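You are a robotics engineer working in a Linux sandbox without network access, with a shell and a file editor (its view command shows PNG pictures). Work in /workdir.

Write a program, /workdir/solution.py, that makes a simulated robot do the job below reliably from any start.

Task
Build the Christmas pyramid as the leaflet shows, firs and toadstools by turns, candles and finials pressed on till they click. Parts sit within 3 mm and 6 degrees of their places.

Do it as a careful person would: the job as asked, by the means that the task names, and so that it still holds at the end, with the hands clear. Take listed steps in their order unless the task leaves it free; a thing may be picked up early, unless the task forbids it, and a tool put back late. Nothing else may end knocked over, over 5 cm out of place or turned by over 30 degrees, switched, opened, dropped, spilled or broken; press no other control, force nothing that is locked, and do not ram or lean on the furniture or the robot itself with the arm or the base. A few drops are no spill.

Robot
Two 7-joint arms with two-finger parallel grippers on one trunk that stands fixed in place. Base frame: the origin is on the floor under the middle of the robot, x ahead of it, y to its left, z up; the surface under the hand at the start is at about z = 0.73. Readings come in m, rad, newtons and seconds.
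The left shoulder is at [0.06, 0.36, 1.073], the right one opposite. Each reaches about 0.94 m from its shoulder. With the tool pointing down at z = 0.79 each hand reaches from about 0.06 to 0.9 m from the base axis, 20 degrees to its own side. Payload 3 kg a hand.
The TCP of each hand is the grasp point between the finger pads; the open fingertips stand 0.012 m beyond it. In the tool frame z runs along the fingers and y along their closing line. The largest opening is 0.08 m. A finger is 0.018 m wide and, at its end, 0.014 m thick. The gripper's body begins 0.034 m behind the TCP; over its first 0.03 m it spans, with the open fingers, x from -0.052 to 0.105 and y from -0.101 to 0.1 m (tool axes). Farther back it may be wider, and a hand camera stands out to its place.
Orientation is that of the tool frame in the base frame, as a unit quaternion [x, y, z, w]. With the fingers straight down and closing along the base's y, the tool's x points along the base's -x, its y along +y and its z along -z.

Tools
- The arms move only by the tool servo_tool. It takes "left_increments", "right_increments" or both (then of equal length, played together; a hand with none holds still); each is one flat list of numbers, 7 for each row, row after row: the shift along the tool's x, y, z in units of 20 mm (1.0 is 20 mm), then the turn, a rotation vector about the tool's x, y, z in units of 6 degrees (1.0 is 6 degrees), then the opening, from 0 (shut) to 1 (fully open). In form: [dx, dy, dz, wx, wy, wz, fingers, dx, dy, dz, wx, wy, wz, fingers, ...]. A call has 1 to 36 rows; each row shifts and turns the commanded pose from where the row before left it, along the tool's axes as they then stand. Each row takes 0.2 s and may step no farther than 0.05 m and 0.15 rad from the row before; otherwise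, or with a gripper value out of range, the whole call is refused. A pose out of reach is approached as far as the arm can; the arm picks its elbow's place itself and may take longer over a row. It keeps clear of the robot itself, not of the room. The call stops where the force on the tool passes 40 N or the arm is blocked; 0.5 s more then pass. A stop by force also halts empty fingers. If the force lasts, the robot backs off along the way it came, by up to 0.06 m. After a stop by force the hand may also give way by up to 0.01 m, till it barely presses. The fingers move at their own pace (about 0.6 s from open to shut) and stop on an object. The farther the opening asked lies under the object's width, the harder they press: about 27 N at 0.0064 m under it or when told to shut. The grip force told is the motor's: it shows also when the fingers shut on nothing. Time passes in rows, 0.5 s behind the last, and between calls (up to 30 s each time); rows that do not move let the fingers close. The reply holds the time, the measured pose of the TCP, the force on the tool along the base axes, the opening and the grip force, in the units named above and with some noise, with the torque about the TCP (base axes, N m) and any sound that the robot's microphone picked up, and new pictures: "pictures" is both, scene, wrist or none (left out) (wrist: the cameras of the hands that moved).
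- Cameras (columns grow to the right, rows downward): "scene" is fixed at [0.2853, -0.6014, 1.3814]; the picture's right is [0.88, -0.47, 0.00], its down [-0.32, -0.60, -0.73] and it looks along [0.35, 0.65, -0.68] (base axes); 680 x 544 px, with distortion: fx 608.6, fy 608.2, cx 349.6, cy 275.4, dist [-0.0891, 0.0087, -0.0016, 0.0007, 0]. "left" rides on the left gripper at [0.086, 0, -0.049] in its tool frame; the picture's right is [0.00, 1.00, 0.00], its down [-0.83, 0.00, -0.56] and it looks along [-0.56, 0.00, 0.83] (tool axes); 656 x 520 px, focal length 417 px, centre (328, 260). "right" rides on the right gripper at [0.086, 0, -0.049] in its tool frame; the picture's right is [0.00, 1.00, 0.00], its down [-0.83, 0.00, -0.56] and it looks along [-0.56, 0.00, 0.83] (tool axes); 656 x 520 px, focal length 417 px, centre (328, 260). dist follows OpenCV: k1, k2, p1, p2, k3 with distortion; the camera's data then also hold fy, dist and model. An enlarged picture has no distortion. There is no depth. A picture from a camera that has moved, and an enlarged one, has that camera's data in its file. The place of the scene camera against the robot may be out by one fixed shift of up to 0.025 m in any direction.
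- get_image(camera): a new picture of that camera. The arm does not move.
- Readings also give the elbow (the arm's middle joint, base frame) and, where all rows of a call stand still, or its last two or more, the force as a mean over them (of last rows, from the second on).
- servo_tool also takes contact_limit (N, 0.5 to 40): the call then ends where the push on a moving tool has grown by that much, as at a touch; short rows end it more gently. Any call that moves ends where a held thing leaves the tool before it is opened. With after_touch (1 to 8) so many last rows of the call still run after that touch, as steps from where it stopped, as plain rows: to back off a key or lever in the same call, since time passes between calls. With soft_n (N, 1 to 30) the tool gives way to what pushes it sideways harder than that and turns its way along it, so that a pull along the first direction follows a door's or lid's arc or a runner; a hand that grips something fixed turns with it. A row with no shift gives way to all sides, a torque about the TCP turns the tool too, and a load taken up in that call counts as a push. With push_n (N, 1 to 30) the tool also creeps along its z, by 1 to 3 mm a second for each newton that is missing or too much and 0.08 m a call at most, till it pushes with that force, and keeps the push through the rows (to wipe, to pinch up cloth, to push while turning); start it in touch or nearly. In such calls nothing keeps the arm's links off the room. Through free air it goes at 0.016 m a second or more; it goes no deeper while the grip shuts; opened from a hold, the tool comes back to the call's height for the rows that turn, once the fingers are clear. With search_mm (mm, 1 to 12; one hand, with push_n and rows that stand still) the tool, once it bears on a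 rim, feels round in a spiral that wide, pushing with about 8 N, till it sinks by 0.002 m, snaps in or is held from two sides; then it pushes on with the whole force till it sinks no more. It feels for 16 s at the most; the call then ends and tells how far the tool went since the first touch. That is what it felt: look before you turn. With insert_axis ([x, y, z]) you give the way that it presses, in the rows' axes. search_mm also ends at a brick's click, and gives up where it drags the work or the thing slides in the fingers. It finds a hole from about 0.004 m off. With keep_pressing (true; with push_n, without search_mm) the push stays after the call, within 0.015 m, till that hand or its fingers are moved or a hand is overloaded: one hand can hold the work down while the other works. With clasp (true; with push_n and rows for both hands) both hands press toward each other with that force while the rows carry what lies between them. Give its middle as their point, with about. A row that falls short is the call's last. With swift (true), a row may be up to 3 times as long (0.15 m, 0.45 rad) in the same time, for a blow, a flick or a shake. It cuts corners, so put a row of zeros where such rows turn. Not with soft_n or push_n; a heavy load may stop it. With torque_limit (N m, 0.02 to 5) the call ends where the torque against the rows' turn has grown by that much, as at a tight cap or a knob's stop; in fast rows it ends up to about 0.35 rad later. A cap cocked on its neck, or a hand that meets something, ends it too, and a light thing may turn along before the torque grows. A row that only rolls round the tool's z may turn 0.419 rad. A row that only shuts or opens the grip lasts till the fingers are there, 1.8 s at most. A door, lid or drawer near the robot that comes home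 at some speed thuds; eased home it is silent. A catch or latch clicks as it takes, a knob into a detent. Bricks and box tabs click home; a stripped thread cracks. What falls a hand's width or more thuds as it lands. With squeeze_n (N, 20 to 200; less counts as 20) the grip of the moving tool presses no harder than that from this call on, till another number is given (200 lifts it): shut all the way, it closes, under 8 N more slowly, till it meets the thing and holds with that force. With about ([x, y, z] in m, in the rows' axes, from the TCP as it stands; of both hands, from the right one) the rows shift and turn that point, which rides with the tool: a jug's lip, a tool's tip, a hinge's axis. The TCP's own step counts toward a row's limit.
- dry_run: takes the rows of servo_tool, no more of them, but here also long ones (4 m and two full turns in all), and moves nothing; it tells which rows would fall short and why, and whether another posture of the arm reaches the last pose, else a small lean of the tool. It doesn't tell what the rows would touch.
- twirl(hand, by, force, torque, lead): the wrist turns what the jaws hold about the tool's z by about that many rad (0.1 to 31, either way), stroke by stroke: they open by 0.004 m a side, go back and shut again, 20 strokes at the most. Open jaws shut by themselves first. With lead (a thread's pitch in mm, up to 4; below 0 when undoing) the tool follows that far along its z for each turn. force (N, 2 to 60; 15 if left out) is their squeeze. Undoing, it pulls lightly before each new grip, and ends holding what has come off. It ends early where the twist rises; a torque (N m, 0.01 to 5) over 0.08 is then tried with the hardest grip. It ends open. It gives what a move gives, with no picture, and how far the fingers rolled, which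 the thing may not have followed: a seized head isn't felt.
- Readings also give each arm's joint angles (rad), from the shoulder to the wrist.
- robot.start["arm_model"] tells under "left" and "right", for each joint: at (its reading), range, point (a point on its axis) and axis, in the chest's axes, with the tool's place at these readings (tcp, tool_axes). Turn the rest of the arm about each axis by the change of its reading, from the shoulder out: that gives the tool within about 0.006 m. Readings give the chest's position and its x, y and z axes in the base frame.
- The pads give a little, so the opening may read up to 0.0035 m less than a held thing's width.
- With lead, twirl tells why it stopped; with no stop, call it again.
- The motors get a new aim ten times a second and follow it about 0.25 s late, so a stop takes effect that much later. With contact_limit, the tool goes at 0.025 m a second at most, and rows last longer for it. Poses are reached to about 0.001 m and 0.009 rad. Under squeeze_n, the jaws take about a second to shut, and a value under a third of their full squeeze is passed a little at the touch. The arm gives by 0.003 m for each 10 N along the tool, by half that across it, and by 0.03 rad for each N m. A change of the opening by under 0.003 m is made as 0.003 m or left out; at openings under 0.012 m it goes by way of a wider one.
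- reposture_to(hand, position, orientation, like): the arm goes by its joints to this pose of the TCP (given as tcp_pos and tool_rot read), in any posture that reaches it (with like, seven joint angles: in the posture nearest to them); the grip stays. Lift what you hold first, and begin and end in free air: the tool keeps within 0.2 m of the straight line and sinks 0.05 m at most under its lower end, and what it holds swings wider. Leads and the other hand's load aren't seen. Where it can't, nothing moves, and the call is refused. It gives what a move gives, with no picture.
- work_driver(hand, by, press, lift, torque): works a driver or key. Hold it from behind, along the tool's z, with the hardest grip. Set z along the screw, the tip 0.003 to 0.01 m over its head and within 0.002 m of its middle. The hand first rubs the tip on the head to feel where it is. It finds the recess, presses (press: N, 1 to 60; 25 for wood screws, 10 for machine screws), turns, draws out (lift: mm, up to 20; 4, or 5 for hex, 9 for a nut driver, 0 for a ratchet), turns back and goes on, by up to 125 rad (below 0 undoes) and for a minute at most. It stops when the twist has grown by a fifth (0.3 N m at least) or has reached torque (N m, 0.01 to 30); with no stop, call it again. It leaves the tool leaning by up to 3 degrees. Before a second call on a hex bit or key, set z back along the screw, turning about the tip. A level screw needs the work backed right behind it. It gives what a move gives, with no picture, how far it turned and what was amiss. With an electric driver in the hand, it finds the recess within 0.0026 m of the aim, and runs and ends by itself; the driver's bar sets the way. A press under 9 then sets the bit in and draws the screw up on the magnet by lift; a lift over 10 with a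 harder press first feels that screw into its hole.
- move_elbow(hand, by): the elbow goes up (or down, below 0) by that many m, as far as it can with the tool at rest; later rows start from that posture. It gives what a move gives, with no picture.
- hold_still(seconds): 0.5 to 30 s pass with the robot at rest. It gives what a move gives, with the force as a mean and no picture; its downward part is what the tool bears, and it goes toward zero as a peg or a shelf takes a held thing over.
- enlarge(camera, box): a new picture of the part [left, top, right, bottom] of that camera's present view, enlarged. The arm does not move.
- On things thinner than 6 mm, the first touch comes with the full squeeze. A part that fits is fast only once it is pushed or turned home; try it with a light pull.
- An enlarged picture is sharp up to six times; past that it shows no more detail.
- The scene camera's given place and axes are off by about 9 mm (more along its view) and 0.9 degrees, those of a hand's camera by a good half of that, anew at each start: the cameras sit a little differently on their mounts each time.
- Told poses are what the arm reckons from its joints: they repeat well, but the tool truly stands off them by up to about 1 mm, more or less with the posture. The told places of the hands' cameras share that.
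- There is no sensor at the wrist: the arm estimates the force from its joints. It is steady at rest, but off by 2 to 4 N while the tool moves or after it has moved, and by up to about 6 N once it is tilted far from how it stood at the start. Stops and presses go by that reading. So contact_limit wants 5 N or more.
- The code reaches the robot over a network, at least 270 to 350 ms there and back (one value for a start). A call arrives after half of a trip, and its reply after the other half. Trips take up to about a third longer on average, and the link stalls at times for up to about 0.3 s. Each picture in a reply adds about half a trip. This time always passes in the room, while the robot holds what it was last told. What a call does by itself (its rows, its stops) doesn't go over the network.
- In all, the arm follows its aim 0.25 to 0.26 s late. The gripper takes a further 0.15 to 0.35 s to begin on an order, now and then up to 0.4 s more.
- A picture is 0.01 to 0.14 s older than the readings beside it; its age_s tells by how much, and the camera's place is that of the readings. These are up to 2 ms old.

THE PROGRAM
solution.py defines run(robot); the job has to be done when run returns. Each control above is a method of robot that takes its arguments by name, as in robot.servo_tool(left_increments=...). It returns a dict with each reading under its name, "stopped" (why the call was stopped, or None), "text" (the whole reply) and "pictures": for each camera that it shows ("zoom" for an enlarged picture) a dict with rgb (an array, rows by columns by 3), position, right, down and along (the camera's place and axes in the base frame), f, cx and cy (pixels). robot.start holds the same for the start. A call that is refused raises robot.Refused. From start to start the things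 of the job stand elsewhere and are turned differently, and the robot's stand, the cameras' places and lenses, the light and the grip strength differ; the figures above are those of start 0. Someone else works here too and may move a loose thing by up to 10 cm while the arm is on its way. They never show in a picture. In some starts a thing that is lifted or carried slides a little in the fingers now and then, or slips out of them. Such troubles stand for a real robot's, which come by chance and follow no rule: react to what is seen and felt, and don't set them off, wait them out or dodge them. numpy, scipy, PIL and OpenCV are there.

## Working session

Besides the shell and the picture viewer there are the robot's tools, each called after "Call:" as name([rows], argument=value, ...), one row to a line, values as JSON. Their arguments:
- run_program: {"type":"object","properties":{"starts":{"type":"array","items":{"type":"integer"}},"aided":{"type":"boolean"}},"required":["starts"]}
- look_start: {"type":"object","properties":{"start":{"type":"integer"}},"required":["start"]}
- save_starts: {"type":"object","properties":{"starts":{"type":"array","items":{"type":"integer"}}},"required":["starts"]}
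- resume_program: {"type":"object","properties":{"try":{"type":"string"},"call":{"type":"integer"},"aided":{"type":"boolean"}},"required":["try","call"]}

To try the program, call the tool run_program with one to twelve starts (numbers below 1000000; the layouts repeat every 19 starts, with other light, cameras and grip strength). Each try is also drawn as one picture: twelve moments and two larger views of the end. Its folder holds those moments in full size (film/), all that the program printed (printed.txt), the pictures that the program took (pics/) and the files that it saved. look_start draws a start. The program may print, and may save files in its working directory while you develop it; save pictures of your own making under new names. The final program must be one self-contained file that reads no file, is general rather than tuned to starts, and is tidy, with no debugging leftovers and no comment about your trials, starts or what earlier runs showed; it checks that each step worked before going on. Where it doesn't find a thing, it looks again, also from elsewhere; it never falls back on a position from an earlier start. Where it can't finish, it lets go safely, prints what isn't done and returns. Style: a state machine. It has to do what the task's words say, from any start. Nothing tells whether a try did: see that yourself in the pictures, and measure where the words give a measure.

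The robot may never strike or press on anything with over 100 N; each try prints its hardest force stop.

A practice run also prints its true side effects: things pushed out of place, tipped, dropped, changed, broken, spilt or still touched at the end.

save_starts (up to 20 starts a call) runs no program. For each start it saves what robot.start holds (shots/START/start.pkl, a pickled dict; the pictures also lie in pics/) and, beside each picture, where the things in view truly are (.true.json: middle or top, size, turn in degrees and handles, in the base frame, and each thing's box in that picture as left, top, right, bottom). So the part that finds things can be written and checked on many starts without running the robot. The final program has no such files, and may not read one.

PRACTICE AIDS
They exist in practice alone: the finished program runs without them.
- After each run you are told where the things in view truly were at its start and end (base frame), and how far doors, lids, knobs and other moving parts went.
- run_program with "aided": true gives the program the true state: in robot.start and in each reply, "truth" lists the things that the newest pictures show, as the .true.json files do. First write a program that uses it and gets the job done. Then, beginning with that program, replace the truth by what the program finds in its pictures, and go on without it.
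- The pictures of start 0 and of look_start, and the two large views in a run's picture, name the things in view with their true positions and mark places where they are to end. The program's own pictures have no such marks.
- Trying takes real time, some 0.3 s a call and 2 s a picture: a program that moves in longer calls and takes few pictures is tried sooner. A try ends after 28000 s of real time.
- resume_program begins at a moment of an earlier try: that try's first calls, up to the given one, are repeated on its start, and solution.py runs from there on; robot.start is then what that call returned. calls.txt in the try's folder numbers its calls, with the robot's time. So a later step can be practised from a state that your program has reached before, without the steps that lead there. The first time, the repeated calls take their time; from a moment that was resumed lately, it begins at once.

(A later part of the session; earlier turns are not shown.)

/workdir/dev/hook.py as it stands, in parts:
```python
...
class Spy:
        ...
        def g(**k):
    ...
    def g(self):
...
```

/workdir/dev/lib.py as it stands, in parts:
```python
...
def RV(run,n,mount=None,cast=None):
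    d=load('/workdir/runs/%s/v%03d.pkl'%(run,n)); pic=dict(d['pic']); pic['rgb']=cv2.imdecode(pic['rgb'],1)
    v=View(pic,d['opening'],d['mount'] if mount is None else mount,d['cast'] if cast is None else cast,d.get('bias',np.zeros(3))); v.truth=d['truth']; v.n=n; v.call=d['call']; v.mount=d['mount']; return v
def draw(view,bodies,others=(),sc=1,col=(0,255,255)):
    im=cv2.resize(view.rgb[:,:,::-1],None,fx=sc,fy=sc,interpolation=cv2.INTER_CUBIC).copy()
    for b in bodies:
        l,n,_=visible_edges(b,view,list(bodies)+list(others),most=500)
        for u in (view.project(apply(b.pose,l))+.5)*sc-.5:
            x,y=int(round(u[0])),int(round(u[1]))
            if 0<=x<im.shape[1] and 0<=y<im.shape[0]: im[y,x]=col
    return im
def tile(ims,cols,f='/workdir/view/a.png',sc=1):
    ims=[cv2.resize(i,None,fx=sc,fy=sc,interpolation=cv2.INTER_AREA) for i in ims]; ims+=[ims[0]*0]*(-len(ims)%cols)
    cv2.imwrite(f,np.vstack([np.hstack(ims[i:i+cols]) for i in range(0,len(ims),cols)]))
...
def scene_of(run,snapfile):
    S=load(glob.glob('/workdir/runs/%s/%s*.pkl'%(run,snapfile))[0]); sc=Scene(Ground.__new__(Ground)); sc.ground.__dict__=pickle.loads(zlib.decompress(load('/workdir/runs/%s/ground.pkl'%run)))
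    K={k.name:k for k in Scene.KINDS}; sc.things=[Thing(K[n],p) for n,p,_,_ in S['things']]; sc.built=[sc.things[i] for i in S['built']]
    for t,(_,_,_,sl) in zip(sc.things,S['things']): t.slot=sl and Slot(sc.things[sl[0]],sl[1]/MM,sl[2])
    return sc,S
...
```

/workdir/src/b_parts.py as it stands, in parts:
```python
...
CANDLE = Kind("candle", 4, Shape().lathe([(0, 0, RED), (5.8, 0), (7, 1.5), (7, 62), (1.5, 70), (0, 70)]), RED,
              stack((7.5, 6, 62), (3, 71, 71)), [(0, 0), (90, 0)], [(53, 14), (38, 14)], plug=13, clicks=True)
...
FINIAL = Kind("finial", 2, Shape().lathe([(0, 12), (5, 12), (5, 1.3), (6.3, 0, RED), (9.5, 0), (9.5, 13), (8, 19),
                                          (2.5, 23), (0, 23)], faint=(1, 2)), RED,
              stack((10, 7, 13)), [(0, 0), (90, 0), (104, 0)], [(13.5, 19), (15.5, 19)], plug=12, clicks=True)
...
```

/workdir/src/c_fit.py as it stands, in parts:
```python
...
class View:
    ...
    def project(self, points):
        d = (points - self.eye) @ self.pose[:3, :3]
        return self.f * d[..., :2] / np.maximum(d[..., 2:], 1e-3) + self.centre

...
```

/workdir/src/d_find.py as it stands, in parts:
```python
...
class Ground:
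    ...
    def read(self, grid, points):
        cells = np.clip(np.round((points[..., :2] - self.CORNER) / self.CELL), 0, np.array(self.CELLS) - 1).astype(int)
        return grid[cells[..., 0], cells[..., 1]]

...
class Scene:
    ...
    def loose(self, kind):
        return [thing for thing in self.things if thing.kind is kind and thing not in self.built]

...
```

```bash
cd /workdir && grep -v "swing\|^CONVEY\|^LIFT\|^RECOVER\|cpu\|^GRIP\|^RELEASE\|^CHOOSE\|^AIM\|^INSERT\|lim None" runs/011_start12/log.txt | cut -c1-330 | head -190
```

```text
  plan candle left cost 0.2 twist 0 slot tilts 15/15 low at [-0.8  0.  55.9] open 26
APPROACH t=0 call 0 view 1
    confirm candle v[2] score 0.60 moved [-1.1  4.8  5.8]
   candle err [0.8 1.5 1.3] tilt 6/0 z0 10
   #4 servo l rows 12 lim 8 -> z 67.5 F [0.1, 0.9, -0.2] open 27.7  
    refit v3 q 0.91 [-1.4  0.   0.9] [ 0.4  1.  -0.1] err [ 2.2 -2.7  0.9] tilt 1/1 z0 78
    sight v3 True q 0.93 [-0.3  0.3  0.1] err [ 1.2 -1.9  0.7] tilt 0/0 z0 0 tt lean [ 0.3 -0.8] yaw 44
   #11 servo l rows 8 lim 8 -> z 100.6 F [-0.7, 1.4, -0.1] open 13.0  
    refit v4 q 0.93 [-0.4 -0.  -0.1] [-0.1  0.8  0. ] err [ 2.1 -2.5  1. ] tilt 1/1 z0 43
    sight v4 True q 0.91 [-0.1  0.1 -0.1] err [ 1.1 -1.8  0.6] tilt 0/0 z0 0 tt lean [ 0.4 -0.6] yaw 44
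    height 17.3
   #12 servo l rows 9 lim 8 -> z 93.6 F [-0.5, 2.0, -0.5] open 13.0 stopped in row 6 (left hand): the force on the tool changed by as much as w 
    height 10.3
   #13 servo l rows 1 lim FEEL -> z 84.2 F [-4.2, 2.3, 6.4] open 13.4  ['the left tool went since the first touch: [0.0046, 0.007, -0.0002]']
    height 0.9
    height 0.9
   #14 servo l rows 7 lim 32 -> z 82.9 F [-10.2, 0.4, 25.7] open 13.4  ['heard: snap']
CHECK t=408 call 17 view 5
    sight v5 True q 0.89 [1.6 3.3 0.1] err [ 1.6 -1.6  0.8] tilt 0/0 z0 0 tt lean [ 0.1 -0.8] yaw 42
    refit v5 q 0.93 [-1.2 -0.3  0.3] [-0.2  1.   0. ] err [ 1.  -2.3  0.9] tilt 1/0 z0 26
   candle err [ 1.  -2.3  0.9] tilt 1/0 z0 26
   off slot [-0.2  0.6 -0. ]
  plan candle left cost 0.4 twist 0 slot tilts 15/15 low at [-0.8  0.  55.9] open 26
APPROACH t=408 call 17 view 5
    confirm candle v[6] score 0.49 moved [0.8 5.3 5.7]
  TROUBLE the candle lies 7 mm and 3 degrees off
  plan candle left cost 0.2 twist 0 slot tilts 17/15 up at [-0.8  0.  55.9] open 26
APPROACH t=420 call 21 view 6
    confirm candle v[7] score 0.74 moved [ 1.  -5.4 -0.6]
   candle err [2.4 1.3 5.1] tilt 0/0 z0 10
   #24 servo l rows 13 lim 8 -> z 70.7 F [-1.8, 0.6, 0.1] open 26.5  
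    refit v8 q 0.90 [-8.7 -0.2  5.9] [-1.1  0.8 -0.2] err [-0.8 -4.2 -3.3] tilt 1/2 z0 76
    sight v8 True q 0.92 [-0.5 -0.2 -0.4] err [ 1.1 -1.7  0.3] tilt 0/0 z0 0 tt lean [ 0.2 -0.7] yaw 42
   #30 servo l rows 7 lim 8 -> z 106.5 F [-1.3, 0.9, -1.1] open 13.0  
    refit v9 q 0.89 [ 1.7  0.  -0.8] [ 0.  -0.7  0. ] err [ 0.1 -2.5 -1.5] tilt 1/2 z0 46
    sight v9 True q 0.90 [-0.1  0.1  0.1] err [ 1.  -1.6  0.5] tilt 0/0 z0 0 tt lean [-0.  -0.8] yaw 42
    height 18.2
   #31 servo l rows 9 lim 8 -> z 87.5 F [-0.8, 1.4, 0.7] open 13.0  
    height -0.8
    height -0.8
    height -0.8
   #32 servo l rows 6 lim 32 -> z 85.7 F [-5.8, 3.1, 16.1] open 13.0  ['heard: snap']
CHECK t=453 call 35 view 10
    sight v10 True q 0.92 [ 0.3 -0.5  0.1] err [ 1.3 -2.1  0.6] tilt 0/0 z0 0 tt lean [-0.  -0.8] yaw 42
    refit v10 q 0.87 [-4.5 -0.5  0.8] [-0.1  3.  -0.1] err [ 0.4 -2.  -1.6] tilt 3/0 z0 26
   candle err [ 0.4 -2.  -1.6] tilt 3/0 z0 26
   off slot [ 0.4  1.1 -2. ]
  plan candle left cost 0.4 twist 0 slot tilts 15/15 low at [-0.8  0.  55.9] open 26
APPROACH t=453 call 35 view 10
    confirm candle v[11] score 0.53 moved [0.2 5.8 6.1]
  TROUBLE the candle lies 8 mm and 3 degrees off
  plan candle left cost 0.4 twist 0 slot tilts 27/30 low at [-1.5  0.  55.6] open 26
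APPROACH t=461 call 38 view 11
    confirm candle v[12] score 0.35 moved [-1.   3.5  0.8]
  TROUBLE the candle is not where it was
REVIEW t=466 call 40 view 12
    confirm vane wheel v[13, 14, 15] score 0.96 moved [ 0.7 -2.8  0.5]
    confirm candle v[13, 14, 15] score 0.80 moved [ 0.9 -1.6  2.6]
    confirm finial v[13, 14, 15] score 0.95 moved [-1.2 -2.5 -0. ]
    confirm finial v[13, 14, 15] score 0.79 moved [ 0.8 -1.4  3.3]
    forgot [] missing []
     foot 0.00 [640.3  91.9 730.6] axis [-0.  0. 10.] err [ 1.3 -2.1  0.6] tilt 0/0 z0 0
     vane wheel 0.00 [ 747.8 -172.1  750. ] axis [ 0.  0. 10.] err [ 1.8 -2.1  0.5] tilt 0/0 z0 20
     beam 0.00 [610.7 374.6 749.1] axis [-0.7  0.1 10. ] err [ 2.3 -0.3  1. ] tilt 4/0 z0 18
     pillar 0.00 [569.9 107.8 755.4] axis [ 0. -0. 10.] err [ 1.  -2.4  0.9] tilt 0/0 z0 25
     pillar 0.00 [710.2  75.8 755.8] axis [-0.1  0.  10. ] err [ 0.4 -2.1  1.3] tilt 1/0 z0 25
     toadstool 0.00 [642.3 126.7 782.8] axis [-0. -0. 10.] err [ 0.3 -2.4  1.3] tilt 0/0 z0 52
     toadstool 0.00 [638.3  56.8 782.5] axis [-0. -0. 10.] err [ 0.3 -2.3  1. ] tilt 0/0 z0 52
     candle 0.00 [599.8 156.2 756.5] axis [-0.  0. 10.] err [ 0.7 -2.8  0.5] tilt 0/0 z0 26
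     candle 0.00 [576.4  52.5 754.4] axis [-0.3 -0.4 10. ] err [ 0.4 -2.  -1.6] tilt 3/0 z0 26
     candle 0.00 [ 633.8 -244.4  740. ] axis [ 0.  0. 10.] err [ 1.8 -0.4  0. ] tilt 0/0 z0 10
     fir 0.00 [605.3  93.8 782.6] axis [-0. -0. 10.] err [ 1.3 -2.3  0.6] tilt 0/0 z0 52
     fir 0.00 [675.2  89.8 782.6] axis [-0. -0. 10.] err [ 0.2 -2.4  0.6] tilt 0/0 z0 52
     finial 0.00 [596.5 -95.2 750.4] axis [  0.3 -10.   -0.2] err [ 1.9 -1.7  1.2] tilt 91/90 z0 8
     finial 0.00 [ 568.2 -321.5  745.3] axis [ 9.7 -0.1 -2.3] err [1.4 0.4 3.7] tilt 103/104 z0 -4
     leaflet 0.00 [902.6  95.6 731.8] axis [-0.9  0.3 10. ] 
     turntable 0.00 [640.3  91.9 754.6] axis [-0. -0. 10.] err [ 1.3 -2.5  0.6] tilt 0/0 z0 24
     candle 0.83 [ 634.9 -200.6  740. ] axis [ 0.  0. 10.] err [ 1.9 -0.6  0. ] tilt 0/0 z0 10
  plan candle left cost 0.4 twist 0 slot tilts 15/15 low at [-0.8  0.  55.9] open 26
APPROACH t=477 call 47 view 15
    confirm candle v[16] score 0.58 moved [-5.2  5.   5.9]
   candle err [0.3 0.6 1.1] tilt 6/0 z0 10
   #50 servo l rows 12 lim 8 -> z 67.3 F [-1.0, 1.6, 0.3] open 26.2  
    refit v17 q 0.95 [-2.8 -0.1  1.6] [-0.   3.1  0. ] err [ 0.7 -3.  -0. ] tilt 3/0 z0 79
    sight v17 True q 0.93 [0.4 0.7 0.2] err [ 1.7 -1.4  0.8] tilt 0/0 z0 0 tt lean [ 0.7 -0.6] yaw 41
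   #56 servo l rows 8 lim 8 -> z 100.4 F [-1.2, 1.5, -0.6] open 13.4  
    refit v18 q 0.93 [ 0.1  0.1 -0.2] [-0.1  0.   0. ] err [ 1.4 -2.8  0.7] tilt 0/3 z0 43
    sight v18 True q 0.90 [ 0.5  0.2 -0.3] err [ 2.2 -1.3  0.6] tilt 0/0 z0 0 tt lean [ 0.1 -0.5] yaw 42
    height 16.9
   #57 servo l rows 9 lim 8 -> z 84.4 F [-3.2, 1.8, 3.8] open 13.4  
    height 0.9
    height 0.9
    height 0.9
   #58 servo l rows 6 lim 32 -> z 83.5 F [-9.4, 2.2, 17.5] open 13.2  ['heard: snap']
CHECK t=515 call 61 view 19
    sight v19 True q 0.92 [-0.5  0.  -0.5] err [ 1.8 -1.3  0. ] tilt 0/0 z0 0 tt lean [ 1.  -0.6] yaw 41
    refit v19 q 0.92 [-1.2  0.   0.1] [-0.1  0.9  0. ] err [ 1.3 -1.9  0.1] tilt 1/0 z0 26
   candle err [ 1.3 -1.9  0.1] tilt 1/0 z0 26
   off slot [0.2 0.5 0.2]
  plan candle right cost 0.4 twist 0 slot tilts 15/15 low at [-0.8  0.  55.9] open 26
APPROACH t=515 call 61 view 19
    confirm candle v[20] score 0.74 moved [0.3 2.7 0.2]
   candle err [2.1 2.3 0.2] tilt 0/0 z0 10
   #65 servo r rows 13 lim 8 -> z 65.8 F [-1.9, 0.2, 1.6] open 26.0  
    refit v21 q 0.95 [ 1.1  0.1 -0.4] [ 0.2 -0.2 -0.1] err [-0.6  2.4  0.4] tilt 0/0 z0 79
    sight v21 True q 0.92 [-1.3  3.2  0.4] err [0.4 2.1 0.4] tilt 0/0 z0 0 tt lean [0.8 0.8] yaw 42
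   #70 servo r rows 8 lim 8 -> z 98.9 F [-0.8, -1.3, 1.4] open 13.9  
    refit v22 q 0.95 [-0.3 -0.1 -0.1] [-0.3  0.8  0.1] err [-0.4  2.4  0.9] tilt 1/0 z0 43
    sight v22 True q 0.91 [0.1 0.3 0.5] err [0.5 2.4 0.9] tilt 0/0 z0 0 tt lean [0.2 0.7] yaw 43
    height 16.7
   #71 servo r rows 9 lim 8 -> z 83.0 F [-1.5, -0.2, 5.1] open 13.9  
    height 0.8
    height 0.8
    height 0.8
   #72 servo r rows 6 lim 32 -> z 81.8 F [-5.8, -3.2, 17.5] open 13.7  ['heard: snap']
CHECK t=550 call 75 view 23
    sight v23 True q 0.93 [-0.4 -0.6 -1.4] err [-0.9  1.8 -0.5] tilt 0/0 z0 0 tt lean [0.9 0.8] yaw 42
    refit v23 q 0.93 [-1.9 -0.4  0.5] [-0.2  1.7  0.1] err [-0.2  2.6 -0.2] tilt 2/0 z0 26
   candle err [-0.2  2.6 -0.2] tilt 2/0 z0 26
   off slot [ 0.3 -1.   0.1]
  plan beam left cost 0.3 twist 0 slot tilts 15/15 up at [-30.8   0.   14.9] open 38
APPROACH t=550 call 75 view 23
    confirm beam v[24] score 0.99 moved [-0.5 -1.5 -1.2]
   beam err [ 1.8 -1.9 -0.2] tilt 0/0 z0 18
   #80 servo l rows 18 lim 8 -> z 31.9 F [-1.5, 0.8, -0.6] open 38.2  
    refit v25 q 0.95 [-0.1  0.  -0.3] [-0.  -0.3  0. ] err [-0.1 -0.4 -0.2] tilt 0/0 z0 226
    sight v25 True q 0.88 [ 1.2 -2.   1.1] err [ 0.3 -0.2  0.6] tilt 0/0 z0 0 tt lean [-0.  -1.2] yaw 42
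   #86 servo l rows 5 lim 8 -> z 220.7 F [-2.1, 1.5, -0.3] open 25.4  
    refit v26 q 0.96 [-0. -0.  0.] [-0.   0.1 -0. ] err [ 0.2 -0.1 -0.5] tilt 0/0 z0 206
    sight v26 True q 0.85 [-0.1  0.1 -0.3] err [ 0.2 -0.1  0.3] tilt 0/0 z0 0 tt lean [ 0.4 -0.9] yaw 42
   #87 servo l rows 7 lim 8 -> z 190.4 F [-1.8, 2.9, -0.5] open 25.4  
    refit v27 q 0.96 [ 0.1  0.  -0. ] [-0. -0. -0.] err [-0.  -0.6  0.5] tilt 0/0 z0 176
    sight v27 True q 0.88 [-0.1 -0.4  0.5] err [ 0.  -0.5  0.8] tilt 0/0 z0 0 tt lean [ 0.  -0.2] yaw 42
    height 27.6
   #88 servo l rows 13 lim 8 -> z 162.3 F [-1.5, 2.0, 3.2] open 25.4  
    height -0.5
    height -0.5
CHECK t=589 call 90 view 28
    sight v28 True q 0.88 [ 0.3  0.1 -0.8] err [ 0.3 -0.4  0. ] tilt 0/0 z0 0 tt lean [-0.1 -0.3] yaw 42
    refit v28 q 0.97 [-0.1  1.3  0.4] [0.7 0.2 0.1] err [ 0.3 -0.6 -0.2] tilt 1/0 z0 148
   beam err [ 0.3 -0.6 -0.2] tilt 1/0 z0 148
   off slot [ 0.3 -0.1 -0.3]
  plan finial right cost 2.5 twist 0 slot tilts 1/90 up at [-8.5  0.  13.5] open 31
APPROACH t=589 call 90 view 28
    confirm finial v[29] score 0.94 moved [-1.9  5.1 -1.8]
  TROUBLE the finial lies 6 mm and 0 degrees off
  plan finial right cost 2.5 twist 0 slot tilts 28/75 up at [-8.4  0.  14.3] open 31
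APPROACH t=600 call 93 view 29
    confirm finial v[30] score 0.91 moved [-0.5  1.2 -1.2]
   finial err [1.  1.5 2.5] tilt 103/104 z0 -4
   #96 servo r rows 12 lim 8 -> z 18.8 F [0.1, -0.2, 1.5] open 30.7  
    refit v31 q 0.92 [-1.2 -0.   2.2] [ 0.  -0.2 -0. ] err [-0.2  1.7 -1.3] tilt 0/1 z0 209
    sight v31 True q 0.92 [-0.6  2.  -0.4] err [-0.4  1.6 -0.4] tilt 0/0 z0 0 tt lean [-0.8 -0.2] yaw 43
   #102 servo r rows 7 lim 8 -> z 191.7 F [-1.4, 2.6, 4.4] open 17.8  
    refit v32 q 0.90 [-0. -0.  0.] [ 0.1 -0.4  0.2] err [-0.2  1.4 -1.2] tilt 0/1 z0 177
    sight v32 True q 0.94 [-0.2  0.2 -0.2] err [-0.5  1.8 -0.5] tilt 0/0 z0 0 tt lean [-0.2 -0.4] yaw 42
    height 15.9
   #103 servo r rows 9 lim 8 -> z 176.4 F [-1.3, 1.7, 8.5] open 17.8  
    height 0.6
    height 0.6
    height 0.6
   #104 servo r rows 6 lim 32 -> z 173.7 F [-1.4, 0.7, 18.5] open 17.6  ['heard: snap']
CHECK t=633 call 107 view 33
    sight v33 True q 0.92 [ 0.5 -0.3 -0.2] err [-0.1  1.5 -0.7] tilt 0/0 z0 0 tt lean [-0.5 -0.4] yaw 43
    refit v33 q 0.92 [ 3.7  0.7 -2.5] [ 4.2  0.6 -1. ] err [-0.8  1.7  2.9] tilt 1/0 z0 160
   finial err [-0.8  1.7  2.9] tilt 1/0 z0 160
   off slot [-0.8  0.4  4.3]
  plan finial right cost 3.2 twist 0 slot tilts 1/90 up at [-8.5  0.  15.5] open 31
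APPROACH t=633 call 107 view 33
    confirm finial v[34] score 0.95 moved [ 0.2 -0.  -0.1]
   finial err [ 0.2  3.4 -0.6] tilt 91/90 z0 8
   #111 servo r rows 11 lim 8 -> z 36.8 F [-0.2, 1.0, 1.0] open 30.7 stopped in row 10 (right hand): the force on the tool changed by as much as 
  TROUBLE the fingers met something 10 mm over the grasp
  plan finial left cost 3.3 twist 0 slot tilts 1/90 low at [-8.5  0.  15.5] open 31
APPROACH t=645 call 112 view 34
    confirm finial v[35] score 0.66 moved [ 1.1 -2.8  1.6]
  TROUBLE the finial lies 4 mm and 28 degrees off
  plan finial left cost 2.3 twist 0 slot tilts 3/60 low at [-8.1  0.  17. ] open 31
APPROACH t=655 call 116 view 35
    confirm finial v[36] score 0.78 moved [ 0.1 -3.1 -1.6]
  TROUBLE the finial lies 8 mm and 27 degrees off
  plan finial left cost 3.0 twist 0 slot tilts 0/90 low at [-8.5  0.  13.5] open 31
APPROACH t=659 call 118 view 36
    confirm finial v[37] score 0.93 moved [ 0.   0.  -0.2]
   finial err [ 1.4 -2.5 -0. ] tilt 90/90 z0 8
   #121 servo l rows 12 lim 8 -> z 36.6 F [-0.1, 2.1, -0.4] open 31.5 stopped in row 12 (left hand): the force on the tool changed by as much as  
  TROUBLE the fingers met something 9 mm over the grasp
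  plan finial left cost 3.2 twist 0 slot tilts 15/75 low at [-8.4  0.  16.3] open 31
APPROACH t=668 call 122 view 37
    confirm finial v[38] score 0.88 moved [-0.1  0.  -0.6]
```

```bash
cd /workdir && export OMP_NUM_THREADS=1 OPENBLAS_NUM_THREADS=1 && cat >> dev/lib.py <<'E'
def ceil_overlay(im,v,g,sc=1):
    for lvl,col in((.735,(255,200,0)),(.745,(255,0,255))):
        m=np.uint8(g.ceiling>lvl); e=m-cv2.erode(m,np.ones((3,3))); P=g.points[e>0].copy(); P[:,2]=g.ceiling[e>0]
        for u in v.project(P)*sc:
            if np.abs(u).max()<5000: cv2.circle(im,(int(u[0]),int(u[1])),1,col,-1)
    return im
E
cp runs/010_start12/ground.pkl runs/011_start12/; cat > dev/t37.py <<'E'
exec(open('/workdir/dev/lib.py').read())
run='011_start12'; ims=[]
for n,s in((34,'s110_grip'),(35,'s116_choose'),(36,'s118_choose'),(37,'s120_grip'),(6,'s021_choose'),(12,'s038_choose')):
    sc,S=scene_of(run,s); v=RV(run,n); ims.append(ceil_overlay(draw(v,sc.loose(FINIAL)+sc.loose(CANDLE)),v,sc.ground))
tile(ims,3)
E
python3 dev/t37.py
```

```text
(no output)
```

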